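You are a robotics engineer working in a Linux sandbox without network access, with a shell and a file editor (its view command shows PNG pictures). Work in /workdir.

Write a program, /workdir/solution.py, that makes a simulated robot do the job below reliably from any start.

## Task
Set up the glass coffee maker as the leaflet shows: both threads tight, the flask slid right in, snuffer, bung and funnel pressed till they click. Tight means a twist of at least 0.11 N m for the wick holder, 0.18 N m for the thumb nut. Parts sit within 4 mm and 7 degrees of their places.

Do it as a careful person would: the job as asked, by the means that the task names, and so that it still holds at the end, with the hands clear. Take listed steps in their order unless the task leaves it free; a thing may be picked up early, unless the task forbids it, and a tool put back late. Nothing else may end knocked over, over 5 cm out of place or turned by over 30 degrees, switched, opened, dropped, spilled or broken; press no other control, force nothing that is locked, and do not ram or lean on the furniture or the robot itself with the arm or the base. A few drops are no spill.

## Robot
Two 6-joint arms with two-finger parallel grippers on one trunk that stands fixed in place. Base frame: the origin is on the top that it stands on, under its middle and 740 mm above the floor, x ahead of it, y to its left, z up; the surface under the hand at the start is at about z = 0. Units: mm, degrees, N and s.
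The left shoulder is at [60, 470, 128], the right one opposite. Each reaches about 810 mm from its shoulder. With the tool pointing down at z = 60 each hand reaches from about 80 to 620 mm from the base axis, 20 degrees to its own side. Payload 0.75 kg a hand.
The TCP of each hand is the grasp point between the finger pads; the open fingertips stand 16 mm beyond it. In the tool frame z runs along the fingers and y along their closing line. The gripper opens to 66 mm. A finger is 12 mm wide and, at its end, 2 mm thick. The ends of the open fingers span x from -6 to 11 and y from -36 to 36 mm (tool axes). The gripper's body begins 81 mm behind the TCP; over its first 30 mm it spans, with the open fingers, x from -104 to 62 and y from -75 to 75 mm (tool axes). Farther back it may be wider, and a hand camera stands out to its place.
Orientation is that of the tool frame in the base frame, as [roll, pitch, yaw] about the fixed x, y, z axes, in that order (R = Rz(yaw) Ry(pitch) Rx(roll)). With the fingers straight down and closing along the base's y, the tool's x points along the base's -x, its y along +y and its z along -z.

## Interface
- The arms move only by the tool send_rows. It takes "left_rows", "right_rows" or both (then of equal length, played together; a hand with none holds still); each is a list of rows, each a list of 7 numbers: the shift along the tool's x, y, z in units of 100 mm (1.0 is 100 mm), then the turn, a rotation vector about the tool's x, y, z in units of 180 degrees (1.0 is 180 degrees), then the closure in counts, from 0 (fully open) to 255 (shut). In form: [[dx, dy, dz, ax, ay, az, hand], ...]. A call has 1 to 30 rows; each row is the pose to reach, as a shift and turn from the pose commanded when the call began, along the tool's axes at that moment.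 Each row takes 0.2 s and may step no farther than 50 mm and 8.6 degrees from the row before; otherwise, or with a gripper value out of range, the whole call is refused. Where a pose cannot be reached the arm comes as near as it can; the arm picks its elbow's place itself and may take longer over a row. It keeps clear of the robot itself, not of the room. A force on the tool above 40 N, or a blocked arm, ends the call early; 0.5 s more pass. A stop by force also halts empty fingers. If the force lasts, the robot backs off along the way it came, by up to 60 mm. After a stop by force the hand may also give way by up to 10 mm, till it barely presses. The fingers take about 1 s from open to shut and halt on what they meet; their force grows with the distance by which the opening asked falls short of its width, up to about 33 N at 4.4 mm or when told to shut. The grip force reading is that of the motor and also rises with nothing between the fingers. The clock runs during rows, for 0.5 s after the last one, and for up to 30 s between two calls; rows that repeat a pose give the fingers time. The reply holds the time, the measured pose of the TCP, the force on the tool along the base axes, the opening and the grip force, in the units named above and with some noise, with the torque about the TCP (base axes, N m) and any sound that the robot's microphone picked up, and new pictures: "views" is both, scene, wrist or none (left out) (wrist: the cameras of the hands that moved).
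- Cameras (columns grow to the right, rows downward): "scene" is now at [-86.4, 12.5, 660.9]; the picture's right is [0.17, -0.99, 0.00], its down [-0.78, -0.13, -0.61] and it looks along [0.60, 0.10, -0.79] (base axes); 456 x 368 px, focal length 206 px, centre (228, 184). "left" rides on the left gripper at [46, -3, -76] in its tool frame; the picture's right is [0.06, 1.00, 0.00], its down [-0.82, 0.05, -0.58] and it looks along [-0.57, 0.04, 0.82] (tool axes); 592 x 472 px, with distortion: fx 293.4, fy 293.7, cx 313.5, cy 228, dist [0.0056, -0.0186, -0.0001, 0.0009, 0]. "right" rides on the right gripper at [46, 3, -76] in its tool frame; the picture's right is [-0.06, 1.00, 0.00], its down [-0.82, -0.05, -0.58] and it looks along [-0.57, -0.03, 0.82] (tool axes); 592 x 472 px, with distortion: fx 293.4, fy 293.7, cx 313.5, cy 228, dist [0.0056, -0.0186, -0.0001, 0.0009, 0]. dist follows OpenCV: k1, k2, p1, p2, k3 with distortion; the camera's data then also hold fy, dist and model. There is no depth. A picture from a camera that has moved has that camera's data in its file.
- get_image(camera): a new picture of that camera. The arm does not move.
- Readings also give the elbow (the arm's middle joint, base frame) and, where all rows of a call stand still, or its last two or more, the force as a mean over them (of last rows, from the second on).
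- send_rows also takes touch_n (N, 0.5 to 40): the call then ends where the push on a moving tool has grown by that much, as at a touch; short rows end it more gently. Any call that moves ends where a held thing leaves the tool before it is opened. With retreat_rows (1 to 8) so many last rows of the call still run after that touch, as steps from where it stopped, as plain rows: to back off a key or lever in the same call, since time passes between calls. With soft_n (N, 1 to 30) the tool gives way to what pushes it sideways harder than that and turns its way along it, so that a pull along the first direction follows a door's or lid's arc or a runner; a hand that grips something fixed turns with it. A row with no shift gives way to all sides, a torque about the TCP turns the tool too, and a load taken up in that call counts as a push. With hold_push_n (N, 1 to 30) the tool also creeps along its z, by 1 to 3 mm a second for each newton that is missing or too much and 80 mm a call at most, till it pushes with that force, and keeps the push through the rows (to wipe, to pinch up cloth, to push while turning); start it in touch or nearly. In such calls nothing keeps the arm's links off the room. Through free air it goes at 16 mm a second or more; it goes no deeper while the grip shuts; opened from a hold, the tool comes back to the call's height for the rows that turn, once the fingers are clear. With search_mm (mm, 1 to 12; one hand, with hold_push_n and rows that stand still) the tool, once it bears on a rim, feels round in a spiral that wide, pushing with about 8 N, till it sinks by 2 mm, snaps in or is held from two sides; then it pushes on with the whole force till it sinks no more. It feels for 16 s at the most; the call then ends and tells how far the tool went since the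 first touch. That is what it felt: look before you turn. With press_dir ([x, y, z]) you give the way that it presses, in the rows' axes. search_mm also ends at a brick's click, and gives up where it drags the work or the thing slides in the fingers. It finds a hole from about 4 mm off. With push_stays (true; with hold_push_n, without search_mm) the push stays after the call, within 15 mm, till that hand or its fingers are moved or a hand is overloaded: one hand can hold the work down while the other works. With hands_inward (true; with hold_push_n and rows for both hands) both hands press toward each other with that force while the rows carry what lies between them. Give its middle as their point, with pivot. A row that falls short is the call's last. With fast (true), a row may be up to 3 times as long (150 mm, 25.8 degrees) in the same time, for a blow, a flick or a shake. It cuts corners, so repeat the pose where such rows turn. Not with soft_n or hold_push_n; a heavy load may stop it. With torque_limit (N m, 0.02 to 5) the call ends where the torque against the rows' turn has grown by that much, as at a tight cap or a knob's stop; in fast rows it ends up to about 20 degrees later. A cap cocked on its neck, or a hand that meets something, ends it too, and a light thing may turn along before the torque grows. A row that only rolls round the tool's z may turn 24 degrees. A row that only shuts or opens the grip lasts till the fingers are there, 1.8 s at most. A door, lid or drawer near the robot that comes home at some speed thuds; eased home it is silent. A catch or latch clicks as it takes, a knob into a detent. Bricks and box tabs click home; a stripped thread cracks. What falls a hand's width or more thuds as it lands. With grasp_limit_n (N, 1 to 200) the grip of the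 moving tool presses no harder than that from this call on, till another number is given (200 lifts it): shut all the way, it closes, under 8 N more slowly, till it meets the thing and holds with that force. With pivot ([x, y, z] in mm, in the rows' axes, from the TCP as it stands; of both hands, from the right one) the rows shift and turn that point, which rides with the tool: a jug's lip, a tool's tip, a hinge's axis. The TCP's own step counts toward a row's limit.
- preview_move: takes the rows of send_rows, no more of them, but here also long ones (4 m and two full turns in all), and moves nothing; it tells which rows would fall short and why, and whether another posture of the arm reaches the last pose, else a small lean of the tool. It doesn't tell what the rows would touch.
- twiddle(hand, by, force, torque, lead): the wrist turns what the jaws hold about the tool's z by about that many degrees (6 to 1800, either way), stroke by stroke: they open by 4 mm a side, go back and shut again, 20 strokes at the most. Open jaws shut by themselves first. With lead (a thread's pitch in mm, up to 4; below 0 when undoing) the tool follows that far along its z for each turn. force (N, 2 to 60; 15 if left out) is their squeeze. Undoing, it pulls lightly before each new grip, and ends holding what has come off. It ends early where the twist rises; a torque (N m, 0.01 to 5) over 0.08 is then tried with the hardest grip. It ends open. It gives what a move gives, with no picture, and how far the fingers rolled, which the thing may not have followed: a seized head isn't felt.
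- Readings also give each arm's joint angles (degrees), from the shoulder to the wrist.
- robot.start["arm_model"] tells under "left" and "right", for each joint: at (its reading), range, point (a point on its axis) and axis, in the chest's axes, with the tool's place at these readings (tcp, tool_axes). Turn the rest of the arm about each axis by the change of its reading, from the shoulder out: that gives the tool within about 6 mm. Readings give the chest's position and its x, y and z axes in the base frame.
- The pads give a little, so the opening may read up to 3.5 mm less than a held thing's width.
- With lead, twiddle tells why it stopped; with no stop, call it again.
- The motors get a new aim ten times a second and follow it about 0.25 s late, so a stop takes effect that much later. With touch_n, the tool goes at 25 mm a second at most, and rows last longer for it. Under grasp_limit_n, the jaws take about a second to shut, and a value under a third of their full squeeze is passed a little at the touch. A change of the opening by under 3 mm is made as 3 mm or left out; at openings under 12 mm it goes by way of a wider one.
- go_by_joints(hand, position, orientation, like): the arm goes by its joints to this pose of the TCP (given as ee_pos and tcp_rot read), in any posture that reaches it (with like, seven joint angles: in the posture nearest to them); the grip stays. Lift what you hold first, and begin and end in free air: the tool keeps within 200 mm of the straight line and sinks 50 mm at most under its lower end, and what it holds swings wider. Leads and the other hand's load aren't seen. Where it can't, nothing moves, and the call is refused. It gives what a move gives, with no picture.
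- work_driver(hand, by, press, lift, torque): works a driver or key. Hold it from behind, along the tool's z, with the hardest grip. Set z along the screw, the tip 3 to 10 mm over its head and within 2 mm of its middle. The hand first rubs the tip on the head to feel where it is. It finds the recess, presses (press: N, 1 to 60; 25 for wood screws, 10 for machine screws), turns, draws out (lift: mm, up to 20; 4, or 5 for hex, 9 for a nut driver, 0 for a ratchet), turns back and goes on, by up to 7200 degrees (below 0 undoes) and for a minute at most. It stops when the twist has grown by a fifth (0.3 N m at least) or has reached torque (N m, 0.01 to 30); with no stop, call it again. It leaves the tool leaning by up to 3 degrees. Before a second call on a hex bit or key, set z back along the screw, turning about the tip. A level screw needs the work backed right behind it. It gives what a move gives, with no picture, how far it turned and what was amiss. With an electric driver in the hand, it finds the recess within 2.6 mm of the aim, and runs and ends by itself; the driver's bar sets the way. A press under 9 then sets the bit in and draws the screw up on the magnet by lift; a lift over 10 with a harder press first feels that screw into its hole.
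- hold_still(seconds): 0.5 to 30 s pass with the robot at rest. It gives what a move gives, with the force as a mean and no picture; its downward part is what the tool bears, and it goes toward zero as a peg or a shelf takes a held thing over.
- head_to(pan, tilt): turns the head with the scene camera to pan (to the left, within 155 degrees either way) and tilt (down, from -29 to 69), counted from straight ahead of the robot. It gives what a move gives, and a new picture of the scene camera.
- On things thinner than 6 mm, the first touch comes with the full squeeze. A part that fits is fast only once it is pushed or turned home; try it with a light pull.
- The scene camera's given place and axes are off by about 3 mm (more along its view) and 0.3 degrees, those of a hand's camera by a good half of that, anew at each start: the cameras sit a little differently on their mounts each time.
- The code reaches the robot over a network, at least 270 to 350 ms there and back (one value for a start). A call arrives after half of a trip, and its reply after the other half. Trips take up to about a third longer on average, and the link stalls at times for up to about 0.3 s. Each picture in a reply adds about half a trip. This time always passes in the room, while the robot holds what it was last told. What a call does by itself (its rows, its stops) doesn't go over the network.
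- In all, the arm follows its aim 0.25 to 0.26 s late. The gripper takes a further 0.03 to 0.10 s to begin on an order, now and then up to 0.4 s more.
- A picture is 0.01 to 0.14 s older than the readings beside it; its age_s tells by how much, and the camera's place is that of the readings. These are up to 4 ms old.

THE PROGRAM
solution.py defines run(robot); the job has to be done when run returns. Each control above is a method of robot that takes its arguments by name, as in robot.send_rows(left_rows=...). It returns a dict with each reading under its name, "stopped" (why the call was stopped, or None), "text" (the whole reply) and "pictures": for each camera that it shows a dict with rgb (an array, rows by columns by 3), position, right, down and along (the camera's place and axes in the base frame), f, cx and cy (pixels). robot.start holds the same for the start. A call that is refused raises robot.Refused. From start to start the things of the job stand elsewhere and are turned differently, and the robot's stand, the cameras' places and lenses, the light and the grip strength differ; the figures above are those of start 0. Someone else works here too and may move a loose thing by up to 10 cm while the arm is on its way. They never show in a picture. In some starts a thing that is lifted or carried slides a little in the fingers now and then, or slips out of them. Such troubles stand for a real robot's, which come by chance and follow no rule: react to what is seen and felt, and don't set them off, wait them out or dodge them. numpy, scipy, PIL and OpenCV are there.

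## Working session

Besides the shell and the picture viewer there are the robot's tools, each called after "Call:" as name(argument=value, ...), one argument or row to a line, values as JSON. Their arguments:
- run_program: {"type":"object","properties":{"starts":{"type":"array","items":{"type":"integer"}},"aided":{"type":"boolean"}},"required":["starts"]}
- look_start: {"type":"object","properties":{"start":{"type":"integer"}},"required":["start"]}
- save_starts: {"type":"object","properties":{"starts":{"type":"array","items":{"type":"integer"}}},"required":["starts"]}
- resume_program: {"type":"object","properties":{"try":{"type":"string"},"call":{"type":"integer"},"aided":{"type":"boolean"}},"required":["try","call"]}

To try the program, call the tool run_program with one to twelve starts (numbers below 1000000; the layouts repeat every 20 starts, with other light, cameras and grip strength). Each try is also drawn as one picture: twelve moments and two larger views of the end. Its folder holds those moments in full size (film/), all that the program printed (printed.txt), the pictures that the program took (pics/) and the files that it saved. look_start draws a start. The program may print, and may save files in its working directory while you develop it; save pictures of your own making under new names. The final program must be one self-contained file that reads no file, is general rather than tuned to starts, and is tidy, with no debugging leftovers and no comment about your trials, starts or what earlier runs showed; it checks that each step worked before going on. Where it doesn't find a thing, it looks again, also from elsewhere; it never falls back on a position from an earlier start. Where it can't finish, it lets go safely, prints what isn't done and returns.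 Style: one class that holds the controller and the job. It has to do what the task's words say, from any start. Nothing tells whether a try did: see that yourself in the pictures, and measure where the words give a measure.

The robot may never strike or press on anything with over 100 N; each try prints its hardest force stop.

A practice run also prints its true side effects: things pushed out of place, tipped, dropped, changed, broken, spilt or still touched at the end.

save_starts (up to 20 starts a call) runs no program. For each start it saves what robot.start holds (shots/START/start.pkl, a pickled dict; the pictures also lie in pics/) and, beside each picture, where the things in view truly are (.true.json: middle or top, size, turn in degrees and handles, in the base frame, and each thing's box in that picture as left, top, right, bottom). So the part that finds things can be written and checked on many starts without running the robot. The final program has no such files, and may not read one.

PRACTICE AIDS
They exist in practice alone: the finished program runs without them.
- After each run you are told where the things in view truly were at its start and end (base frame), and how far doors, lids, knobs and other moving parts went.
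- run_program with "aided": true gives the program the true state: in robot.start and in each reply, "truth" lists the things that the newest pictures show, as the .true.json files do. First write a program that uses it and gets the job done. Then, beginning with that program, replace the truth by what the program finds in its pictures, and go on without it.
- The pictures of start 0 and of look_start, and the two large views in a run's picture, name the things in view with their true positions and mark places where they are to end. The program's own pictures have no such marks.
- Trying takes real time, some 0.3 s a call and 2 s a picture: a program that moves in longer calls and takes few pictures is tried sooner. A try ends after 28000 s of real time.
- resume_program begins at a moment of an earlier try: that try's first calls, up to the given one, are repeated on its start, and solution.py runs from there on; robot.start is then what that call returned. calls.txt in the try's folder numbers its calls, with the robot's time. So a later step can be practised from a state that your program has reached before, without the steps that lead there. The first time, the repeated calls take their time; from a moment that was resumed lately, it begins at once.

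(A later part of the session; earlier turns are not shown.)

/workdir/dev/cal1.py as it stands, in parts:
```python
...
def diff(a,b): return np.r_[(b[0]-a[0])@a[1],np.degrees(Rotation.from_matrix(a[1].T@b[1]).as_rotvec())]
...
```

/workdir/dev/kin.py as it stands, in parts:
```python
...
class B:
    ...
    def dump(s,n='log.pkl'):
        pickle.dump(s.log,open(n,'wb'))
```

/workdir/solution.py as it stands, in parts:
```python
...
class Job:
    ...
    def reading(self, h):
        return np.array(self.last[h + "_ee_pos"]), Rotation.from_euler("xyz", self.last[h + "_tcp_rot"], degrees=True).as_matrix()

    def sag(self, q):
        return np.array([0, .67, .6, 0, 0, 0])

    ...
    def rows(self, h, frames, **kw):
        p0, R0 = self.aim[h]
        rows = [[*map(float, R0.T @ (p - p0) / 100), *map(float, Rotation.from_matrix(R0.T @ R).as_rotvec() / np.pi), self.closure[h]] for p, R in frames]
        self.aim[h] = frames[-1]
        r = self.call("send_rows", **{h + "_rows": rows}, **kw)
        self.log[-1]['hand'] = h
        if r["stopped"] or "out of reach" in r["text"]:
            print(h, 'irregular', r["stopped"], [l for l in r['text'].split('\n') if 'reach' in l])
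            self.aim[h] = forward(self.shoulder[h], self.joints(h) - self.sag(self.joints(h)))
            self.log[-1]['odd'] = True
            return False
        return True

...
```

View /workdir/pics/a.png

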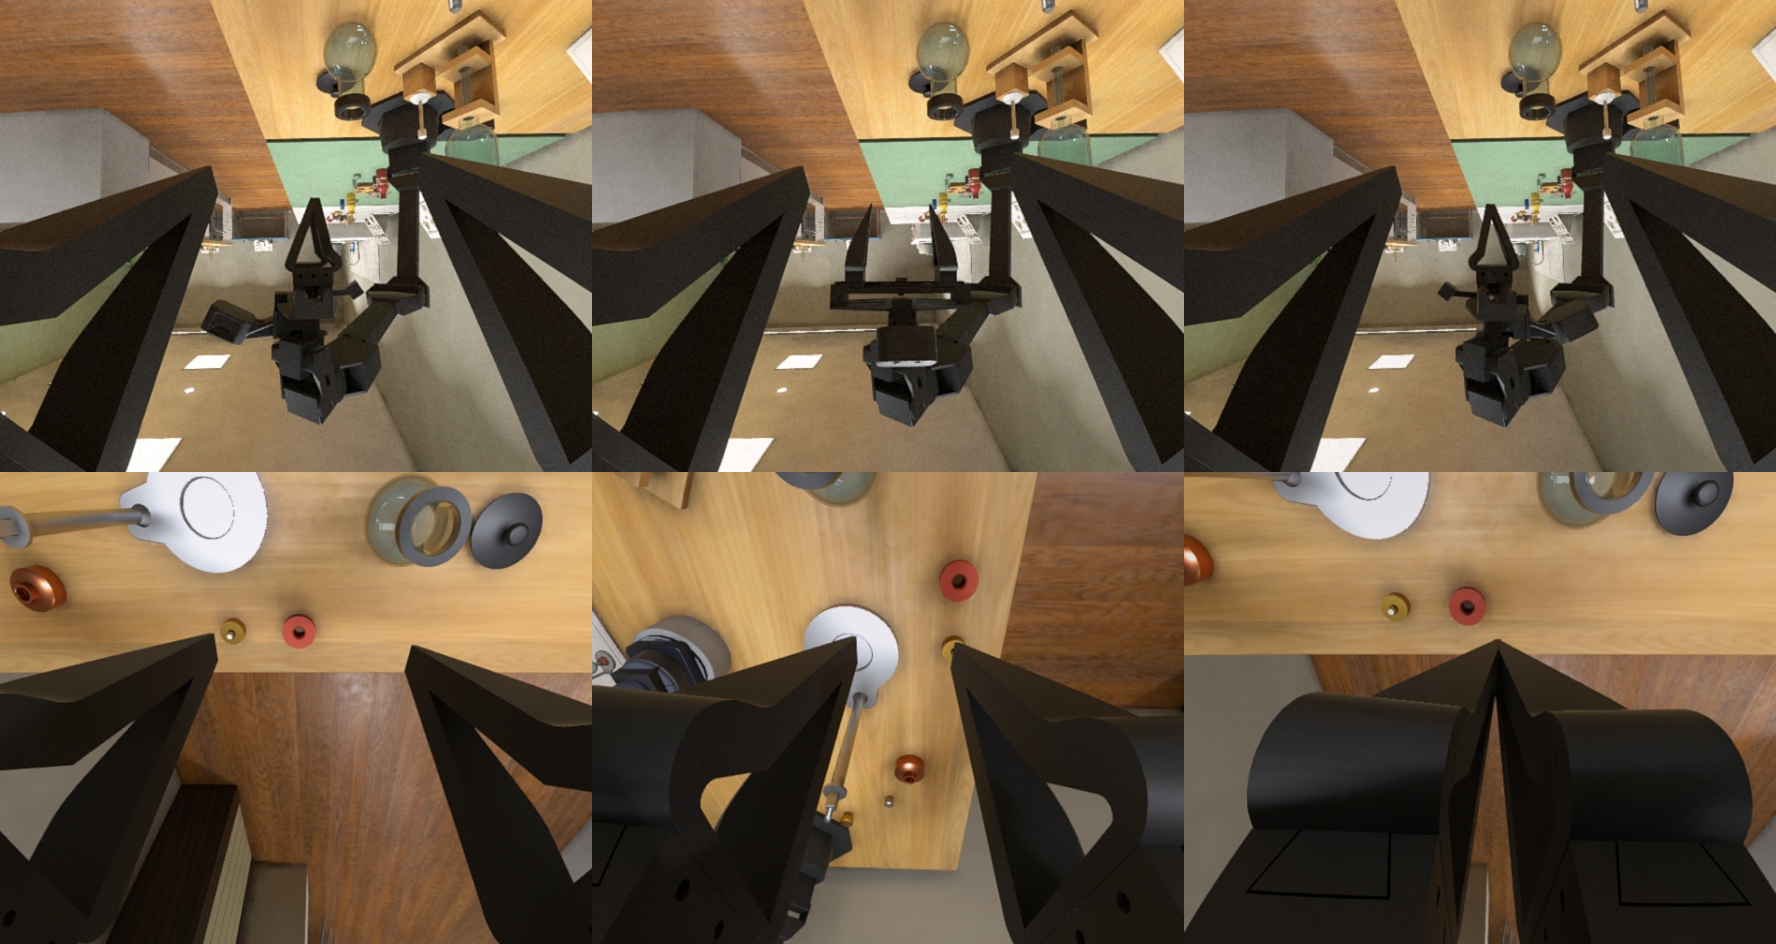

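```bash
mkdir -p /workdir/src; cd /workdir/src; cat > a_geometry.py <<'E'
"""Set up the glass coffee maker with two arms.

Poses are 4 x 4 matrices; lengths are in mm, angles in degrees and forces in N.
"""
from types import SimpleNamespace

import cv2
import numpy as np
from scipy.spatial.distance import cdist
from scipy.spatial.transform import Rotation

X, Y, Z = range(3)
UP = np.array([0.0, 0.0, 1.0])


# ------------------------------------------------------------------ poses

def shift(*offset):
    """Pure shift, given as three numbers or as an array of vectors."""
    offset = np.asarray(offset[0] if len(offset) == 1 else offset, float)
    pose = np.tile(np.eye(4), offset.shape[:-1] + (1, 1))
    pose[..., :3, 3] = offset
    return pose


def spin(axis, degrees):
    """Pure turn about X, Y or Z."""
    angle = np.radians(np.asarray(degrees, float))
    i, j = (axis + 1) % 3, (axis + 2) % 3
    pose = np.tile(np.eye(4), angle.shape + (1, 1))
    pose[..., i, i] = pose[..., j, j] = np.cos(angle)
    pose[..., j, i] = np.sin(angle)
    pose[..., i, j] = -np.sin(angle)
    return pose


def nudge(six):
    """The pose with this shift and rotation vector."""
    six = np.asarray(six, float)
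    pose = shift(six[..., :3])
    pose[..., :3, :3] = Rotation.from_rotvec(np.radians(six[..., 3:])).as_matrix()
    return pose


def six_of(pose):
    """The shift and rotation vector of a pose."""
    turn = Rotation.from_matrix(pose[..., :3, :3]).as_rotvec()
    return np.concatenate([pose[..., :3, 3], np.degrees(turn)], -1)


def carry(pose, points):
    return points @ np.swapaxes(pose[..., :3, :3], -1, -2) + pose[..., None, :3, 3]


def line(start, end, mm, degrees):
    """Poses on the straight way from start to end, at most these steps apart."""
    way = six_of(inv(start) @ end)
    count = int(max(norm(way[:3]) / mm, norm(way[3:]) / degrees)) + 1
    return start @ nudge(np.arange(1, count + 1)[:, None] / count * way)


def heading_of(pose):
    return np.degrees(np.arctan2(pose[..., 1, 0], pose[..., 0, 0]))


def wrap(degrees):
    return (np.asarray(degrees) + 180) % 360 - 180


def norm(vectors):
    return np.linalg.norm(vectors, axis=-1)


def unit(vectors):
    return vectors / np.maximum(norm(vectors), 1e-9)[..., None]


inv = np.linalg.inv


# -------------------------------------------------------------------- arm

HANDS = ("left", "right")
OTHER = {"left": "right", "right": "left"}
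UPPER_ARM = np.array([59.55, 0.0, 300.0])
FOREARM, HAND_LENGTH = 300.0, 199.8
JOINT_AXES = (Z, Y, Y, Z, Y, Z)
JOINT_OFFSETS = shift([(0, 0, 0), (0, 0, 0), UPPER_ARM, (0, 0, FOREARM), (0, 0, 0), (0, 0, 0)])
JOINT_LOW = np.array([-170.0, -60, 14, -170, 12, -170])
JOINT_HIGH = np.array([170.0, 66, 170, 170, 122, 170])
LINK_WEIGHTS = ((1, 7.8, (42, 0, 210)), (2, 7.4, (0, 0, 165)), (5, 9.3, (-6, 0, 90)))
FRICTION = np.array([0.42, 0.53, 0.55, 0.05, 0.1, 0.35])
SAG = np.array([0.0, 0.15, 0.15, 1.3, 0.6, 0.0])
COMPLIANCE = np.degrees(1 / np.array([43.0, 265, 227, 10.4, 37.1, 10.4]))
WIDEST = 66.0


def links(shoulder, joints):
    """The frames after each joint and, last, that of the tool."""
    frames = [shift(shoulder)]
    for k, axis in enumerate(JOINT_AXES):
        frames.append(frames[-1] @ JOINT_OFFSETS[k] @ spin(axis, joints[..., k]))
    return np.stack(frames[1:] + [frames[-1] @ shift(0, 0, HAND_LENGTH)], -3)


def twists(frames):
    """Per joint, the motion (shift at the origin, turn) that one radian of it gives."""
    axes = np.stack([frames[..., k, :3, axis] for k, axis in enumerate(JOINT_AXES)], -2)
    return np.concatenate([np.cross(frames[..., :6, :3, 3], axes), axes], -1)


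def joint_torques(frames, point, force):
    """The torques (N m) that a force at a point exerts on the joints."""
    wrench = np.concatenate([np.broadcast_to(force, point.shape), np.cross(point, force)], -1)
    return (twists(frames) @ wrench[..., None])[..., 0] / 1000


def own_weight(joints):
    frames = links(np.zeros(3), joints)
    return sum(joint_torques(frames, (frames[..., link, :, :] @ [*centre, 1])[..., :3], -weight * UP)
               * (np.arange(6) <= link) for link, weight, centre in LINK_WEIGHTS)


def inverse(shoulder, pose):
    """The joints for a tool pose, elbow up and wrist bent forward."""
    wrist = pose[..., :3, 3] - HAND_LENGTH * pose[..., :3, 2] - shoulder
    upper, crank = norm(UPPER_ARM), np.arctan2(UPPER_ARM[0], UPPER_ARM[2])
    bend = np.arccos(np.clip((norm(wrist) ** 2 - upper ** 2 - FOREARM ** 2) / (2 * upper * FOREARM), -1, 1))
    lean = (np.arctan2(norm(wrist[..., :2]), wrist[..., 2]) - crank
            - np.arctan2(FOREARM * np.sin(bend), upper + FOREARM * np.cos(bend)))
    arm = np.degrees([np.arctan2(wrist[..., 1], wrist[..., 0]), lean, bend + crank])
    rest = np.swapaxes(spin(Z, arm[0]) @ spin(Y, arm[1] + arm[2]), -1, -2) @ pose
    hand = np.degrees([np.arctan2(rest[..., 1, 2], rest[..., 0, 2]), np.arccos(np.clip(rest[..., 2, 2], -1, 1)),
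                       np.arctan2(rest[..., 2, 1], -rest[..., 2, 0])])
    return np.stack([*arm, *hand], -1)


def joint_room(joints):
    return np.minimum(joints - JOINT_LOW, JOINT_HIGH - joints).min(-1)


def hand_balls(gap):
    """Balls (x, y, z, radius) in the tool's frame that cover the gripper."""
    balls = [(48, 0, -80, 15), (28, 0, -88, 13), (0, 0, -100, 22), (-45, 0, -125, 20),
             (0, 0, -130, 36), (0, 0, -165, 34), (0, 0, -200, 38)]
    for side in (-1, 1):
        balls += [(-72, side * 8, -120, 19), (-92, side * 12, -104, 20), (-102, side * 12, -122, 19)]
        for edge in (-1, 1):
            balls += [(edge * x, side * (gap / 2 + y), z, radius) for x, y, z, radius in (
                (2, 1.5, 13.5, 2.5), (3, 2.5, 6, 3.5), (4, 4, -4, 4.5), (6, 6, -16, 6), (8, 9, -32, 9),
                (10, 12, -50, 12), (10, 14, -68, 14))]
            balls += [(edge * 8, side * y, -96, 15) for y in (20, 42, 63)]
    return np.array(balls, float)


ARM_BALLS = ([(1, (0, 0, z), 32) for z in range(60, 271, 30)] + [(1, (0, 0, 300), 42), (2, (0, 0, 0), 45)]
             + [(2, (0, 0, z), 30 if z < 150 else 36) for z in range(30, 271, 30)])


def hand_pose(point, heading, tilt):
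    """The tool at a point, its fingers closing level; tilt swings them from straight down toward heading."""
    return shift(point) @ spin(Z, heading) @ spin(Y, 180 - np.asarray(tilt, float))
E
cat > b_shapes.py <<'E'


# ----------------------------------------------------------------- shapes

STAND, BURNER, WICK, SNUFFER = "stand", "burner", "wick holder", "snuffer"
BRACKET, NUT, FLASK, BUNG = "bracket", "thumb nut", "flask", "bung"
FUNNEL, ROD, LID, RACK, LEAFLET = "funnel", "filter rod", "lid", "funnel holder", "leaflet"
POST = shift(-72, 0, 0)
FIELD_SCALE, FIELD_RIM = 3, 12


def solid(paint, outline, heights=None, frame=np.eye(4)):
    """A body turned from an (r, z) outline or, with heights, drawn up from an (x, y) outline."""
    outline = np.array(outline, float)
    drawn = outline.copy()
    if heights is None:
        drawn[drawn[:, 0] == 0, 0] = -FIELD_RIM
    corner = drawn.min(0) - FIELD_RIM
    size = np.ceil((drawn.max(0) + FIELD_RIM - corner) * FIELD_SCALE).astype(int)
    inside = np.zeros(size[::-1], np.uint8)
    cv2.fillPoly(inside, [np.round((drawn - corner) * FIELD_SCALE).astype(np.int32)], 1)
    field = cv2.distanceTransform(1 - inside, cv2.DIST_L2, 5) - cv2.distanceTransform(inside, cv2.DIST_L2, 5)
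    return SimpleNamespace(paint=paint, outline=outline, heights=heights, frame=frame, unframe=inv(frame),
                           corner=corner, field=field.T / FIELD_SCALE)


def box(paint, xs, ys, zs):
    return solid(paint, [(xs[0], ys[0]), (xs[1], ys[0]), (xs[1], ys[1]), (xs[0], ys[1])], zs)


def arc(x, y, radius, start, end, count):
    angles = np.radians(np.linspace(start, end, count))
    return list(zip(x + radius * np.cos(angles), y + radius * np.sin(angles)))


def mirrored(half):
    return half + [(x, -y) for x, y in half[::-1]]


def distance_to(solids, points):
    """Signed distance from points to a shape; a solid painted None is a hole in those before it."""
    distance = np.full(points.shape[:-1], np.inf)
    for body in solids:
        local = points @ body.unframe[:3, :3].T + body.unframe[:3, 3]
        flat = local[..., :2] if body.heights else np.stack([norm(local[..., :2]), local[..., 2]], -1)
        cell = (flat - body.corner) * FIELD_SCALE
        nearest = np.clip(cell, 0, np.array(body.field.shape) - 1)
        index = np.rint(nearest).astype(int)
        gap = body.field[index[..., 0], index[..., 1]] + norm(cell - nearest) / FIELD_SCALE
        if body.heights:
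            beyond = np.maximum(body.heights[0] - local[..., 2], local[..., 2] - body.heights[1])
            gap = np.hypot(np.maximum(gap, 0), np.maximum(beyond, 0)) + np.minimum(np.maximum(gap, beyond), 0)
        distance = np.minimum(distance, gap) if body.paint else np.maximum(distance, -gap)
    return distance


def rim_points(outline, step):
    """Points along a closed outline, with the outward normals."""
    sides = np.roll(outline, -1, 0) - outline
    ends = np.cumsum(norm(sides))
    along = np.arange(step / 2, ends[-1], step)
    side = np.searchsorted(ends, along)
    forward = unit(sides[side])
    return outline[side] + sides[side] + (along - ends[side])[:, None] * forward, forward[:, ::-1] * [1, -1]


def skin(solids, step):
    """Evenly spread points on a shape's surface, with their normals and paints."""
    points, normals, paints = [], [], []
    for body in filter(lambda body: body.paint, solids):
        rim, outward = rim_points(body.outline, step)
        if body.heights:
            low, high = body.heights
            levels = np.linspace(low, high, 2 * int((high - low) / step + 1) + 1)[1::2]
            rows = [(*at, z, *out, 0) for at, out in zip(rim, outward) for z in levels]
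            stride = max(1, round(step * FIELD_SCALE))
            grid = np.argwhere(body.field[::stride, ::stride] < -0.5) * stride / FIELD_SCALE + body.corner
            rows += [(*at, z, 0, 0, out) for at in grid for z, out in ((low, -1), (high, 1))]
        else:
            rows = [(r * c, r * s, z, nr * c, nr * s, nz) for (r, z), (nr, nz) in zip(rim, outward) if r > 0.1
                    for c, s in arc(0, 0, 1, z * 40, z * 40 + 360, int(6.3 * r / step) + 3)[1:]]
        rows = np.array(rows).reshape(-1, 6)
        points.append(carry(body.frame, rows[:, :3]))
        normals.append(rows[:, 3:] @ body.frame[:3, :3].T)
        paints += [body.paint] * len(rows)
    return np.vstack(points), np.vstack(normals), np.array(paints)


SHAPES = {
    STAND: [
        solid("steel", mirrored(arc(0, 0, 62, 2, 156.3, 40) + [(-88, 16.7), (-92, 11.7)]), (0, 11.7)),
        solid(None, [(0, 5), (27.8, 5), (27.8, 11.7), (0, 11.7)]),
        solid("steel", [(0, 11.7), (10.8, 11.7), (6.9, 22.9), (6.9, 174), (11.7, 174), (11.7, 176.5), (0, 176.5)],
              frame=POST),
        box("steel", (-76.6, -67.4), (-4.6, 4.6), (176.5, 193.9)),
        solid("steel", [(0, 193.9), (2.4, 193.9), (2.4, 207), (0, 207)], frame=POST)],
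    BURNER: [solid("copper", [(0, 0), (26, 0), (26, 21.2), (10.9, 26), (10.9, 36), (7.85, 36), (7.85, 26), (0, 26)])],
    WICK: [
        solid("brass", [(0, 0), (15.3, 0), (15.3, 14.8), (4.6, 14.8), (4.6, 21.6), (0, 21.6)]),
        solid("white", [(0, 21.6), (3.3, 21.6), (3.3, 27), (0, 27)])],
    SNUFFER: [solid("steel", [(0, 0), (9, 0), (9, 15.3), (5, 17.4), (0, 18)])],
    NUT: [solid("brass", [(0, 0), (9.5, 0), (9.5, 11.4), (13.8, 11.4), (13.8, 21.3), (0, 23)])],
    BUNG: [solid("red", [(6.5, 0), (14.5, 0), (14.5, 14), (21, 14), (21, 24), (8.7, 24), (6.5, 22)])],
    FLASK: [
        solid("glass", [(0, 0)] + arc(0, 35.6, 40, -62, 62, 14) + [(18.8, 110.2), (0, 110.2)]),
        solid("dark", [(18.6, 110.2), (25.9, 110.2), (25.9, 125), (18.6, 125)])],
    LID: [solid("dark", [(0, 0), (30.7, 0), (30.7, 5), (37, 5), (37, 8.8), (4.7, 12.2), (4.7, 25.5)]
                + arc(7.2, 28.5, 3, -90, 0, 5) + arc(6.2, 30, 4, 0, 90, 6) + [(0, 34)])],
    BRACKET: [
        solid("dark", mirrored([(-33, 8.6), (-36, 11.6), (-55, 11.6), (-58, 8.6)]), (0, 20)),
        box(None, (-50.2, -40.6), (-4.8, 4.8), (0, 20)),
        solid("dark", mirrored(arc(27, 0, 19.9, 175, 90, 10) + [(50, 19.9), (58, 23.9), (58, 28)]
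                               + arc(27, 0, 28, 90, 161.5, 10) + [(-33, 8.9)]), (0, 8.6))],
    FUNNEL: [solid("glass", [(0, 0), (6.8, 0), (6.8, 112), (14, 112), (14, 127), (19.5, 128), (24.5, 131), (28.8, 136),
                             (32.2, 143), (34.3, 150), (35, 159), (35, 217), (0, 217)])],
    ROD: [solid("white", [(0, 0), (3, 0), (3, 43), (17, 43), (17, 45), (10.5, 53), (3, 53), (3, 100.6), (6.5, 102.6),
                          (6.5, 117), (0, 117)])],
    RACK: [
        box("wood", (-75, 75), (-40, 40), (0, 11.5)), box("wood", (-58, -4), (-23.5, 23), (119, 130)),
        box("wood", (-58, -4), (-23.5, 23), (40, 50)), box("wood", (-58, -4), (23, 33.6), (11.5, 130)),
        box("wood", (30.5, 69.5), (-22, 17), (11.5, 60))],
    LEAFLET: [solid("paper", [(-97, 0), (97, 0), (97, 265), (40, 265)], (-210, 210), spin(Z, 90) @ spin(X, 90))],
}
TRUNK = [solid("dark", [(0, 0), (45, 0), (45, 90), (0, 90)]),
         solid("dark", [(0, 0), (32, 0), (32, 700), (0, 700)], frame=spin(Y, -8))]
ARM_BASE = [solid("dark", [(0, 0), (105, 0), (105, 20), (72, 20), (72, 100), (60, 100), (60, 165), (0, 165)])]
SKINS = {name: skin(solids, 12)[0] for name, solids in SHAPES.items() if name != LEAFLET}
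E
cat > d_motion.py <<'E'

    # ------------------------------------------------------------- moving

    def call(self, control, **arguments):
        before = {hand: self.joints[hand] for hand in HANDS}
        self.read(getattr(self.robot, control)(**arguments))
        for hand in HANDS:
            self.forget_drift(hand, self.joints[hand] - before[hand])
        return self.reply

    def read(self, reply):
        self.reply = reply
        for hand in HANDS:
            pose = shift(reply[hand + "_ee_pos"])
            pose[:3, :3] = Rotation.from_euler("xyz", reply[hand + "_tcp_rot"], degrees=True).as_matrix()
            self.read_tool[hand] = pose
            self.joints[hand] = inverse(self.shoulder[hand], pose)
            self.gap[hand] = reply[hand + "_finger_gap"]

    def resync(self, hand):
        """Take the arm to be at rest and unloaded, so that its reading tells its order."""
        self.order[hand] = self.joints[hand] + self.slack[hand] - SAG * own_weight(self.joints[hand])

    def send(self, hand, orders, **options):
        """Play joint orders as rows; true if they ran to their end."""
        for first in range(0, len(orders), 30):
            batch = np.vstack([self.order[hand], orders[first:first + 30]])
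            poses = links(self.shoulder[hand], batch)[:, 6]
            steps = six_of(inv(poses[0]) @ poses[1:]) / np.repeat([100, 180], 3)
            rows = [[*map(float, step), self.closure[hand]] for step in steps]
            reply = self.call("send_rows", **{hand + "_rows": rows}, **options)
            self.order[hand] = batch[-1]
            if reply["stopped"] or "out of reach" in reply["text"]:
                self.slack[hand] = np.zeros(6)
                self.resync(hand)
                return False
        return True

    def orders_for(self, hand, path):
        """The orders that make the joints' readings follow a path despite friction and sag."""
        at, orders = self.joints[hand], []
        for joints in path:
            moving = np.abs(joints - at) > 0.04
            self.slack[hand] = np.where(moving, FRICTION * np.sign(joints - at), self.slack[hand])
            at = np.where(moving, joints, at)
            orders.append(at + self.slack[hand])
        return np.array(orders) - SAG * own_weight(path)

    def drive(self, hand, path, **options):
        """Follow a path of joint readings through free air."""
        orders = self.orders_for(hand, path)
        arrived = self.send(hand, np.vstack([orders, orders[-1]]), **options)
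        self.resync(hand)
        return arrived

    def glide(self, hand, goal, step=8.0, **options):
        """Go straight to a pose."""
        return self.drive(hand, self.solve(hand, line(self.pose(hand), goal, step, 3)), **options)

    def paced(self, hand, way):
        """Spread rows over a way through joint space, slow at both ends."""
        dense = np.vstack([way[:1]] + [np.linspace(a, b, 41)[1:] for a, b in zip(way, way[1:])])
        tools = links(self.shoulder[hand], dense)[:, 6]
        steps = six_of(inv(tools[:-1]) @ tools[1:])
        effort = np.max([norm(steps[:, :3]) / 30, norm(steps[:, 3:]) / 6, np.abs(np.diff(dense, axis=0)).max(1) / 7], 0)
        gone = np.r_[0, np.cumsum(effort + 1e-9)]
        count = int(gone[-1]) + 4
        pace = np.minimum(np.minimum(np.arange(1, count + 1) / 2, np.arange(count, 0, -1) / 4), 1)
        marks = np.cumsum(pace) / pace.sum() * gone[-1]
        return np.stack([np.interp(marks, gone, angles) for angles in dense.T], -1)

    def travel(self, hand, goal, **options):
        """Go to a pose round whatever is in the way."""
        way = self.route(hand, self.solve(hand, goal))
        return way is not None and self.drive(hand, self.paced(hand, way), **options)

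    def route(self, hand, goal, margin=18.0):
        """Corners of a short, clear way through joint space, or None."""
        start = self.joints[hand]
        tools = self.tool_at(hand, np.array([start, goal]))
        for boldness in np.linspace(0, 1, 10):
            ways = []
            for _ in range(40):
                size = self.random.uniform(0.1, 1)
                rise = self.random.uniform(0, 250 * size, (2, 1)) * UP
                back = self.random.uniform(0, 70, (2, 1)) * tools[:, :3, 2]
                raised = np.clip(self.solve(hand, shift(rise - back) @ tools), JOINT_LOW, JOINT_HIGH)
                middle = raised.mean(0) + self.random.normal(size=6) * [35, 25, 30, 40, 30, 40] * size * boldness
                ways.append(np.array([start, raised[0], np.clip(middle, JOINT_LOW, JOINT_HIGH), raised[1], goal]))
            ways.sort(key=lambda way: norm(np.diff(way, axis=0) * [3, 3, 2, 1, 1, 0.5]).sum())
            for way in [np.array([start, goal])] * int(boldness == 0) + ways:
                if self.is_clear(hand, way, margin):
                    return way
        return None

    def is_clear(self, hand, way, margin):
        """Whether a way keeps the margin, which may dwindle toward ends that lie close to something."""
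        path = np.vstack([np.linspace(a, b, int(np.abs(b - a).max() / 2) + 2) for a, b in zip(way, way[1:])])
        places = self.tool_at(hand, path)[:, :3, 3]
        ends = self.clearance(hand, path[[0, -1]])
        needed = np.minimum(margin, (ends[:, None] - 1 + 0.2 * cdist(places[[0, -1]], places)).min(0))
        return all((self.clearance(hand, path[k::4]) >= needed[k::4]).all() for k in range(4) if k < len(path))

    def body(self, hand, joints, gap=None, load=None):
        """Centres and radii of balls that cover the arm, the hand and what it holds."""
        frames = self.true_links(hand, joints)
        balls = hand_balls(self.gap[hand] if gap is None else gap)
        if load is not None:
            balls = np.vstack([balls, np.c_[load, np.zeros(len(load))]])
        arm = np.stack([frames[:, link] @ [*centre, 1] for link, centre, _ in ARM_BALLS], 1)[..., :3]
        radii = np.r_[[radius for _, _, radius in ARM_BALLS], balls[:, 3]]
        return np.concatenate([arm, carry(frames[:, 6], balls[:, :3])], 1), radii

    def clearance(self, hand, joints, gap=None, ignore=(), partner=True):
        """For each posture, the least room between the arm and anything else."""
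        held = self.held(hand)
        load = carry(self.within(hand, held), SKINS[held]) if held and held not in ignore else None
        centres, radii = self.body(hand, joints, gap, load)
        arm = len(ARM_BALLS)
        room = centres[..., 2] - radii
        things = [(SHAPES[name], self.pose(name), 0) for name in self.parent
                  if name in SHAPES and name != held and name not in ignore]
        things += [(TRUNK, np.eye(4), 0)]
        things += [(ARM_BASE, shift(self.shoulder[side] * [1, 1, 0]), arm * (side == hand)) for side in HANDS]
        for solids, pose, first in things:
            reach = max(np.abs(body.outline).max() + norm(body.frame[:2, 3]) for body in solids) + 110
            near = norm(centres[..., :2] - pose[:2, 3]) < reach
            near[:, :first] = False
            if near.any():
                gaps = distance_to(solids, carry(inv(pose), centres[near])) - radii[np.nonzero(near)[1]]
                room[near] = np.minimum(room[near], gaps)
        for normal, offset in self.walls:
            room = np.minimum(room, offset - centres[..., :2] @ normal - radii)
        own = norm(centres[:, arm:, None] - centres[:, None, :arm - 6:2]) - radii[:arm - 6:2]
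        room[:, arm:] = np.minimum(room[:, arm:], own.min(-1) - radii[arm:])
        if partner:
            others, sizes = self.body(OTHER[hand], self.joints[OTHER[hand]][None])
            apart = (cdist(centres.reshape(-1, 3), others[0]) - sizes).min(-1)
            room = np.minimum(room, apart.reshape(room.shape) - radii - 10)
        return room.min(1)
E
cat > /workdir/dev/phys0.py <<'E'


import pickle, time, os
np.set_printoptions(precision=2,suppress=True,linewidth=200)
TN={'coffee maker stand':STAND,'spirit burner':BURNER,'wick holder':WICK,'snuffer cap':SNUFFER,'flask bracket':BRACKET,'thumb nut':NUT,'coffee flask':FLASK,'rubber bung':BUNG,'glass funnel':FUNNEL,'filter rod':ROD,'funnel lid':LID,'funnel holder':RACK,'leaflet':LEAFLET}
CAL={'left':([.6,-.43,.7,-1.67,-.76,3.62],[0,-.01,-.04,-.16,-.11,0],[-.2,1.07,.6],[.09,.09,.02]),'right':([1.26,.6,-.97,-3.88,2.31,-.18],[0,-.05,-.03,-.22,-.47,0],[3.24,1.26,-3.72],[-.24,.11,.04])}
class Job:
    def __init__(self,robot):
        self.robot=robot; self.shoulder={'left':np.array([60.,470,128]),'right':np.array([60.,-470,128])}
        self.read_tool={};self.joints={};self.gap={};self.order={};self.slack={h:np.zeros(6) for h in HANDS};self.closure={h:0 for h in HANDS}
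        self.random=np.random.default_rng(0); self.walls=[(np.array([0,-1.]),660)]; self.parent={}; self.base={}; self.truth={}; self.log=[]
        self.read(robot.start); self.take()
        for h in HANDS: self.resync(h)
    def take(self):
        for t in self.reply.get('truth',[]):
            n=TN[t['name']]; self.truth[n]=t
            if self.parent.get(n) is None:
                self.parent[n]=None; T=shift(*t['centre'][:2],t['foot_top_z'][0])@spin(Z,t['yaw'])
                self.base[n]=T@shift(15,0,0) if n==STAND else T
    def forget_drift(self,h,d):
        if h=='left':
            self.take(); r=dict(self.reply); r['order']=dict(self.order); r['slack']=dict(self.slack); r['parent']=dict(self.parent); self.log.append(r)
    def true_links(self,h,q):
        o,f,s,b=map(np.array,CAL[h]); return shift(self.shoulder[h]+s)@nudge([0,0,0,*b])@links(np.zeros(3),q+o+f*own_weight(q))
    def tool_at(self,h,q): return self.true_links(h,q)[...,6,:,:]
    def solve(self,h,T):
        o,f,s,b=map(np.array,CAL[h]); q=inverse(np.zeros(3),inv(shift(self.shoulder[h]+s)@nudge([0,0,0,*b]))@T)-o; return q-f*own_weight(q)
    def pose(self,n):
        if n in HANDS: return self.tool_at(n,self.joints[n])
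        return self.base[n] if self.parent[n] is None else self.pose(self.parent[n])@self.base[n]
    def within(self,a,b): return inv(self.pose(a))@self.pose(b)
    def held(self,h): return next((n for n,p in self.parent.items() if p==h),None)
    def attach(self,n,p):
        T=self.pose(n); self.parent[n]=p; self.base[n]=T if p is None else inv(self.pose(p))@T
    def say(self,h,tag,*names):
        r=self.reply; T=self.pose(h); odd=[l for l in r['text'].split('\n') if not l.startswith(('left_','right_','clock','chest','head','truth'))]
        print(f"#{len(self.log)+self.n0} {tag} t{r['clock']}",T[:3,3].round(1),'F',r.get(h+'_mean force',r[h+'_force']),'M',r[h+'_torque'],'g',r[h+'_finger_gap'],r[h+'_finger_force'],*[f"{n}{self.truth[n]['centre']} y{self.truth[n]['yaw']} t{self.truth[n]['tilt']}" for n in names],*odd)
    n0=0
    def grip(self,h,c,**o):
        self.closure[h]=c; self.send(h,self.order[h][None],**o)
    def settle(self,h,goal,n=3,verbose=False):
        for k in range(n):
            e=goal[:3,3]-self.pose(h)[:3,3]
            if verbose: print('  settle',e,self.solve(h,goal)-self.joints[h])
            if norm(e)<0.5: break
            self.drive(h,self.solve(h,goal)[None])
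    def best(self,h,point,tilt,way,gap=66,ignore=(),headings=np.arange(-180,180,10.)):
        T=hand_pose(np.array(point,float),headings,tilt); out=[]
        for t in T:
            q=self.solve(h,np.array([shift(0,0,u)@t@shift(0,0,-b) for u,b in way])); out.append(min(joint_room(q).min(),30)+min(self.clearance(h,q,gap,ignore).min(),20)*3-0.03*np.abs(q[:,[3,5]]).max())
        k=np.argmax(out); print('  best',headings[k],round(out[k],1),self.solve(h,T[k]).round(0)); return T[k]
    def pick(self,h,n,z,tilt,gap=66,up=70,at=(0,0),**kw):
        for k in range(2):
            T=self.best(h,(self.pose(n)@[*at,z,1])[:3],tilt,[(0,0),(0,25),(0,50),(up,0)],gap,[n],**kw) if k==0 else shift((self.pose(n)@[*at,z,1])[:3]-T[:3,3])@T
            self.closure[h]=int(255*(1-gap/66)); assert self.travel(h,T@shift(0,0,-50),views='wrist')
        self.glide(h,T@shift(0,0,-4)); self.glide(h,T); self.settle(h,T,2); self.say(h,'at '+n,n)
        self.grip(h,255,views='wrist'); self.say(h,'shut',n); self.attach(n,h); self.base[n][1,3]=0 if at==(0,0) else self.base[n][1,3]
        self.glide(h,shift(0,0,up)@T,views='both'); self.say(h,'lifted',n); print('   expected',self.pose(n)[:3,3])
        return T
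    def servo(self,h,n,goal,xy,k=2):
        for i in range(k):
            self.settle(h,goal); self.call('get_image',camera=h); self.say(h,'servo',n)
            e=np.r_[np.array(xy)-self.truth[n]['centre'][:2],0]
            if norm(e)<0.8: break
            goal=shift(e)@goal
        self.settle(h,goal); return goal
    def save(self):
        pickle.dump(self.log,open('log.pkl','wb')); pickle.dump({k:getattr(self,k) for k in('order','slack','closure','parent','base','truth')}|{'n0':len(self.log)+self.n0},open('state.pkl','wb'))
    def load(self,run): self.__dict__.update(pickle.load(open(f'/workdir/runs/{run}/state.pkl','rb'))); self.take()
E
cat > /workdir/dev/e1.py <<'E'

def run(robot):
    j=Job(robot); h='right'
    try:
        print(os.getcwd(),os.path.exists('/workdir/runs'))
        j.travel('left',hand_pose([300,380,300],0,0))
        j.pick(h,BURNER,25,0)
        ring=j.pose(STAND)[:3,3]
        T=j.best(h,ring+[0,0,30],0,[(0,0),(20,0),(50,0)],52,[BURNER])
        j.travel(h,shift(0,0,40)@T,views='both'); j.settle(h,shift(0,0,40)@T,5,True); j.say(h,'over',BURNER,STAND); print(ring)
        j.glide(h,shift(0,0,12)@T); j.settle(h,shift(0,0,12)@T,5,True)
        j.call('get_image',camera=h); j.say(h,'low',BURNER,STAND)
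        j.send(h,np.tile(j.order[h],(5,1)),hold_push_n=10,search_mm=4,views='wrist'); j.say(h,'search',BURNER,STAND)
        j.call('hold_still',seconds=1); j.say(h,'still')
        j.grip(h,0,views='wrist'); j.say(h,'open',BURNER,STAND); j.attach(BURNER,None); j.take(); j.resync(h)
        j.glide(h,shift(0,0,50)@T,views='wrist'); j.say(h,'up',BURNER,STAND); j.settle(h,shift(0,0,50)@T,3,True)
        j.pick(h,WICK,18,0,50)
    finally: j.save()
E
cd /workdir; cat > mkp.sh <<'E'
cat src/a_geometry.py src/b_shapes.py dev/phys0.py src/d_motion.py dev/$1.py > solution.py; python3 -c "import solution"
E
time sh mkp.sh e1
```

```text
real	0m0.756s
user	0m0.826s
sys	0m0.093s
```

Call:
run_program(
  starts=[1],
  aided=true,
)

```text
start 1: the program crashed; ended at 29 s after 10 calls; force stops 0; side effects: coffee burner is still touched; picture: runs/008_start1/film.png
truly, at the start (base frame, mm): coffee maker stand middle [221.0, -12.0, 104.0], turned 94.0 degrees; spirit burner middle [297.0, -221.0, 18.0], turned 106.0 degrees; flask bracket middle [101.0, -177.0, 10.0], turned 104.0 degrees; coffee flask middle [233.0, 204.0, 63.0], turned 69.0 degrees; filter rod middle [100.0, 288.0, 75.0], turned 57.0 degrees; funnel lid middle [243.0, 323.0, 17.0], turned 119.0 degrees; wick holder middle [354.0, 8.0, 14.0], turned 67.0 degrees; snuffer cap middle [257.0, -321.0, 9.0], turned 61.0 degrees; thumb nut middle [168.0, -379.0, 12.0], turned 70.0 degrees; rubber bung middle [351.0, 95.0, 12.0], turned 110.0 degrees; glass funnel middle [56.0, 221.0, 127.0], turned 57.0 degrees; funnel holder middle [70.0, 248.0, 65.0], turned 57.0 degrees
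truly, at the end (base frame, mm): coffee maker stand middle [221.0, -12.0, 104.0], turned 94.0 degrees; spirit burner middle [296.0, -221.0, 87.0], turned 106.0 degrees; flask bracket middle [101.0, -177.0, 10.0], turned 104.0 degrees; coffee flask middle [233.0, 204.0, 63.0], turned 69.0 degrees; filter rod middle [100.0, 288.0, 75.0], turned 57.0 degrees; funnel lid middle [243.0, 323.0, 17.0], turned 119.0 degrees; wick holder middle [354.0, 8.0, 14.0], turned 67.0 degrees; snuffer cap middle [257.0, -321.0, 9.0], turned 61.0 degrees; thumb nut middle [168.0, -379.0, 12.0], turned 70.0 degrees; rubber bung middle [351.0, 95.0, 12.0], turned 110.0 degrees; glass funnel middle [56.0, 221.0, 127.0], turned 57.0 degrees; funnel holder middle [70.0, 248.0, 65.0], turned 57.0 degrees
/workdir/runs/008_start1 True
  best 50.0 56.9 [ 45.   8. 121.   4.  49.  -3.]
#7 at burner t15.3 [ 298.7 -220.8   26.1] F [-0.2, 1.5, -2.5] M [-0.01, 0.03, -0.01] g 66.0 0.0 burner[297.0, -221.0, 18.0] y106.0 t0 right joints allow a turn about the tool's z of: [180.0, -170.0]
#8 shut t17.0 [ 298.8 -220.4   26.4] F [0.03, 0.62, -0.35] M [-0.05, 0.03, 0.04] g 50.8 31.9 burner[299.0, -222.0, 18.0] y106.0 t0 right joints allow a turn about the tool's z of: [180.0, -170.0]
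#9 lifted t20.0 [ 295.  -220.8   93.2] F [-0.1, 0.0, -4.0] M [0.06, -0.01, 0.01] g 50.8 32.0 burner[295.0, -222.0, 85.0] y106.0 t1 right joints allow a turn about the tool's z of: [170.0, -170.0]
   expected [ 294.03 -221.91   66.86]
  best 70.0 36.8 [70. 34. 78.  4. 66.  2.]
  settle [-75.03 223.76 -23.22] [ 24.75  29.81 -39.87  -0.15  10.02   4.79]
Traceback (most recent call last):
  File "solution.py", line 508, in run
    j.travel(h,shift(0,0,40)@T,views='both'); j.settle(h,shift(0,0,40)@T,5,True); j.say(h,'over',BURNER,STAND); print(ring)
                                              ~~~~~~~~^^^^^^^^^^^^^^^^^^^^^^^^^^
  File "solution.py", line 335, in settle
    self.drive(h,self.solve(h,goal)[None])
    ~~~~~~~~~~^^^^^^^^^^^^^^^^^^^^^^^^^^^^
  File "solution.py", line 410, in drive
    arrived = self.send(hand, np.vstack([orders, orders[-1]]), **options)
  File "solution.py", line 389, in send
    reply = self.call("send_rows", **{hand + "_rows": rows}, **options)
  File "solution.py", line 364, in call
    self.read(getattr(self.robot, control)(**arguments))
              ~~~~~~~~~~~~~~~~~~~~~~~~~~~~^^^^^^^^^^^^^
Refused: row 1 steps farther than a row can; nothing moved
```

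```bash
cd /workdir; cat > /tmp/t.py <<'E'
import sys; sys.path.insert(0,'/workdir')
from solution import *
L=pickle.load(open('runs/008_start1/log.pkl','rb'))
class R: start=L[-1]
j=Job(R); j.load('008_start1'); h='right'
T=hand_pose(j.pose(STAND)[:3,3]+[0,0,70],70,0); q=j.solve(h,T); print(q, j.joints[h])
P=np.linspace(j.joints[h],q,12); print(j.clearance(h,P)); t=time.time(); print(j.route(h,q),time.time()-t)
print(j.base[BURNER], j.parent)
E
python3 /tmp/t.py
```

```text
[70.33 31.09 74.83  3.84 72.46  1.82] [ 45.58   1.28 114.7    3.99  62.44  -2.97]
[ 66.61  67.43  48.07  28.26   8.23 -10.94 -12.   -15.33  -5.47 -13.    -9.    12.25]
None 5.36522650718689
[[-0.56  0.83 -0.01  1.38]
 [ 0.83  0.56  0.    0.  ]
 [ 0.01 -0.01 -1.   26.37]
 [ 0.    0.    0.    1.  ]] {'stand': None, 'burner': 'right', 'bracket': None, 'flask': None, 'filter rod': None, 'lid': None, 'wick holder': None, 'snuffer': None, 'thumb nut': None, 'bung': None, 'funnel': None, 'funnel holder': None}
```

```bash
cd /workdir; python3 - <<'E'
s=open('src/d_motion.py').read()
a=s.index('    def route('); b=s.index('    def body(')
s=s[:a]+'''    def route(self, hand, goal, margin=18.0):
        """Corners of a short, clear way through joint space, or None: trees grow from both ends till they meet."""
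        ends = np.array([self.joints[hand], goal])
        places, rooms = self.tool_at(hand, ends)[:, :3, 3], self.clearance(hand, ends)

        def clear(starts, stops):
            """The margin may dwindle toward an end that lies close to something."""
            verdicts = np.ones(len(starts), bool)
            for spacing in (14, 2):
                legs = [np.linspace(a, b, int(np.abs((b - a) * JOINT_EFFORT).max() / spacing) + 3)
                        for a, b in zip(starts[verdicts], stops[verdicts])]
                if legs:
                    path = np.vstack(legs)
                    away = cdist(places, self.tool_at(hand, path)[:, :3, 3])
                    fine = self.clearance(hand, path) >= np.minimum(margin, (rooms[:, None] - 1 + 0.15 * away).min(0))
                    verdicts[verdicts] = np.logical_and.reduceat(fine, np.cumsum([0] + [len(leg) for leg in legs[:-1]]))
            return verdicts

        trees, tried = ([ends[:1]], [ends[1:]]), set()
        for attempt in range(14):
            tips = [np.array([way[-1] for way in tree]) for tree in trees]
            lengths = [np.array([norm(np.diff(way, axis=0) * JOINT_EFFORT).sum() for way in tree]) for tree in trees]
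            cost = cdist(tips[0] * JOINT_EFFORT, tips[1] * JOINT_EFFORT) + 0.5 * (lengths[0][:, None] + lengths[1])
            cost *= self.random.uniform(1, 1 + attempt / 8, cost.shape)
            pairs = [pair for pair in zip(*np.unravel_index(cost.argsort(None), cost.shape)) if pair not in tried][:24]
            tried.update(pairs)
            if pairs:
                first, second = np.array(pairs).T
                joined = np.flatnonzero(clear(tips[0][first], tips[1][second]))
                if len(joined):
                    way = np.vstack([trees[0][first[joined[0]]], trees[1][second[joined[0]]][::-1]])
                    kept = [0]
                    while kept[-1] < len(way) - 1:
                        later = np.arange(kept[-1] + 1, len(way))
                        kept.append(later[clear(way[[kept[-1]] * len(later)], way[later])].max(initial=later[0]))
                    return way[kept]
            for tree, own, others in zip(trees, tips, tips[::-1]):
                roots = self.random.integers(len(tree), size=16)
                moves = (self.random.normal(size=(16, 3)) * 70 + 80 * UP) * self.random.uniform(0.2, 1.3, (16, 1))
                shoots = self.solve(hand, shift(moves) @ self.tool_at(hand, own[roots]))
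                shoots += (self.random.choice(others, 16) - shoots) * self.random.uniform(0, 1, (16, 6)) ** 4
                shoots = np.clip(shoots, JOINT_LOW, JOINT_HIGH)
                tree += [np.vstack([tree[root], shoot])
                         for root, shoot, fine in zip(roots, shoots, clear(own[roots], shoots)) if fine]
        return None

'''+s[b:]
open('src/d_motion.py','w').write(s)
s=open('src/a_geometry.py').read()
s=s.replace("LINK_WEIGHTS =","JOINT_EFFORT = np.array([1.0, 1.0, 0.8, 0.5, 0.5, 0.3])\nLINK_WEIGHTS =")
open('src/a_geometry.py','w').write(s)
E
sh mkp.sh e1; python3 /tmp/t.py
```

```text
[70.33 31.09 74.83  3.84 72.46  1.82] [ 45.58   1.28 114.7    3.99  62.44  -2.97]
[ 66.61  67.43  48.07  28.26   8.23 -10.94 -12.   -15.33  -5.47 -13.    -9.    12.25]
[[ 45.58   1.28 114.7    3.99  62.44  -2.97]
 [ 66.57  -7.07  78.72   3.89  73.1   -1.46]
 [ 72.88  31.87  73.13   3.82  66.16   3.51]
 [ 70.33  31.09  74.83   3.84  72.46   1.82]] 0.31944704055786133
[[-0.56  0.83 -0.01  1.38]
 [ 0.83  0.56  0.    0.  ]
 [ 0.01 -0.01 -1.   26.37]
 [ 0.    0.    0.    1.  ]] {'stand': None, 'burner': 'right', 'bracket': None, 'flask': None, 'filter rod': None, 'lid': None, 'wick holder': None, 'snuffer': None, 'thumb nut': None, 'bung': None, 'funnel': None, 'funnel holder': None}
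```

Call:
run_program(
  starts=[1],
  aided=true,
)

```text
start 1: the program crashed; ended at 38 s after 17 calls; force stops 0; side effects: coffee burner is still touched; picture: runs/009_start1/film.png
truly, at the start (base frame, mm): coffee maker stand middle [221.0, -12.0, 104.0], turned 94.0 degrees; spirit burner middle [297.0, -221.0, 18.0], turned 106.0 degrees; flask bracket middle [101.0, -177.0, 10.0], turned 104.0 degrees; coffee flask middle [233.0, 204.0, 63.0], turned 69.0 degrees; filter rod middle [100.0, 288.0, 75.0], turned 57.0 degrees; funnel lid middle [243.0, 323.0, 17.0], turned 119.0 degrees; wick holder middle [354.0, 8.0, 14.0], turned 67.0 degrees; snuffer cap middle [257.0, -321.0, 9.0], turned 61.0 degrees; thumb nut middle [168.0, -379.0, 12.0], turned 70.0 degrees; rubber bung middle [351.0, 95.0, 12.0], turned 110.0 degrees; glass funnel middle [56.0, 221.0, 127.0], turned 57.0 degrees; funnel holder middle [70.0, 248.0, 65.0], turned 57.0 degrees
truly, at the end (base frame, mm): coffee maker stand middle [221.0, -12.0, 104.0], turned 94.0 degrees; spirit burner middle [222.0, 1.0, 34.0], turned 126.0 degrees; flask bracket middle [101.0, -177.0, 10.0], turned 104.0 degrees; coffee flask middle [233.0, 204.0, 63.0], turned 69.0 degrees; filter rod middle [100.0, 288.0, 75.0], turned 57.0 degrees; funnel lid middle [243.0, 323.0, 17.0], turned 119.0 degrees; wick holder middle [354.0, 8.0, 14.0], turned 67.0 degrees; snuffer cap middle [257.0, -321.0, 9.0], turned 61.0 degrees; thumb nut middle [168.0, -379.0, 12.0], turned 70.0 degrees; rubber bung middle [351.0, 95.0, 12.0], turned 110.0 degrees; glass funnel middle [56.0, 221.0, 127.0], turned 57.0 degrees; funnel holder middle [70.0, 248.0, 65.0], turned 57.0 degrees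; leaflet middle [-205.0, 25.0, 133.0], turned 96.0 degrees
/workdir/runs/009_start1 True
  best 50.0 56.9 [ 45.   8. 121.   4.  49.  -3.]
#7 at burner t15.3 [ 297.3 -219.9   26.1] F [-0.5, -0.2, -2.2] M [-0.04, 0.05, 0.06] g 66.0 0.0 burner[297.0, -221.0, 18.0] y106.0 t0 right joints allow a turn about the tool's z of: [170.0, -170.0]
#8 shut t17.0 [ 297.3 -219.7   26.6] F [-0.26, -0.51, -0.78] M [0.01, -0.07, 0.07] g 50.8 32.0 burner[297.0, -221.0, 18.0] y106.0 t0 right joints allow a turn about the tool's z of: [170.0, -170.0]
#9 lifted t20.0 [ 296.6 -221.8   93.6] F [-0.5, -0.3, -4.1] M [0.02, -0.01, 0.05] g 50.8 31.7 burner[297.0, -223.0, 85.0] y106.0 t1 right joints allow a turn about the tool's z of: [170.0, -170.0]
   expected [ 295.65 -222.96   66.95]
  best 70.0 36.8 [70. 34. 78.  4. 66.  2.]
  settle [ 0.94  0.69 -2.25] [-0.05  0.54 -0.47 -0.06  0.25  0.42]
  settle [ 0.03  0.3  -0.21] [-0.01  0.04 -0.03  0.05 -0.05 -0.39]
#12 over t31.7 [219.9   2.7  70.2] F [-1.9, -7.2, -1.6] M [0.03, 0.02, 0.02] g 50.8 31.6 burner[222.0, 2.0, 62.0] y126.0 t1 stand[221.0, -12.0, 104.0] y94.0 t0 right joints allow a turn about the tool's z of: [170.0, -170.0]
[219.95   2.96   0.  ]
  settle [0.42 0.74 0.91] [ 0.   -0.01 -0.16 -0.06  0.02  0.05]
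  settle [-0.83 -1.07 -0.67] [ 0.07 -0.05  0.22 -0.05  0.06  0.21]
  settle [0.99 0.45 0.27] [-0.11 -0.05  0.04  0.05 -0.24 -0.13]
  settle [-0.1   0.32  0.07] [-0.04  0.   -0.02  0.16 -0.05 -0.09]
Traceback (most recent call last):
  File "solution.py", line 530, in run
    j.call('get_image',camera=h); j.say(h,'low',BURNER,STAND)
    ~~~~~~^^^^^^^^^^^^^^^^^^^^^^
  File "solution.py", line 365, in call
    self.read(getattr(self.robot, control)(**arguments))
    ~~~~~~~~~^^^^^^^^^^^^^^^^^^^^^^^^^^^^^^^^^^^^^^^^^^^
  File "solution.py", line 373, in read
    pose = shift(reply[hand + "_ee_pos"])
                 ~~~~~^^^^^^^^^^^^^^^^^^
KeyError: 'left_ee_pos'
```

```bash
cd /workdir; python3 - <<'E'
s=open('dev/phys0.py').read()
s=s.replace("self.call('get_image',camera=h)","self.pic(h)")
s=s.replace("    n0=0\n","""    n0=0
    def pic(self,c):
        r=self.robot.get_image(camera=c); self.reply={**self.reply,**r}; self.forget_drift('left',0)
""").replace("'head','truth'))]","'head','truth','left joints','right joints'))]")
open('dev/phys0.py','w').write(s)
s=open('dev/e1.py').read().replace("j.call('get_image',camera=h)","j.pic(h)")
open('dev/e1.py','w').write(s)
E
sh mkp.sh e1
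```

```text
(no output)
```

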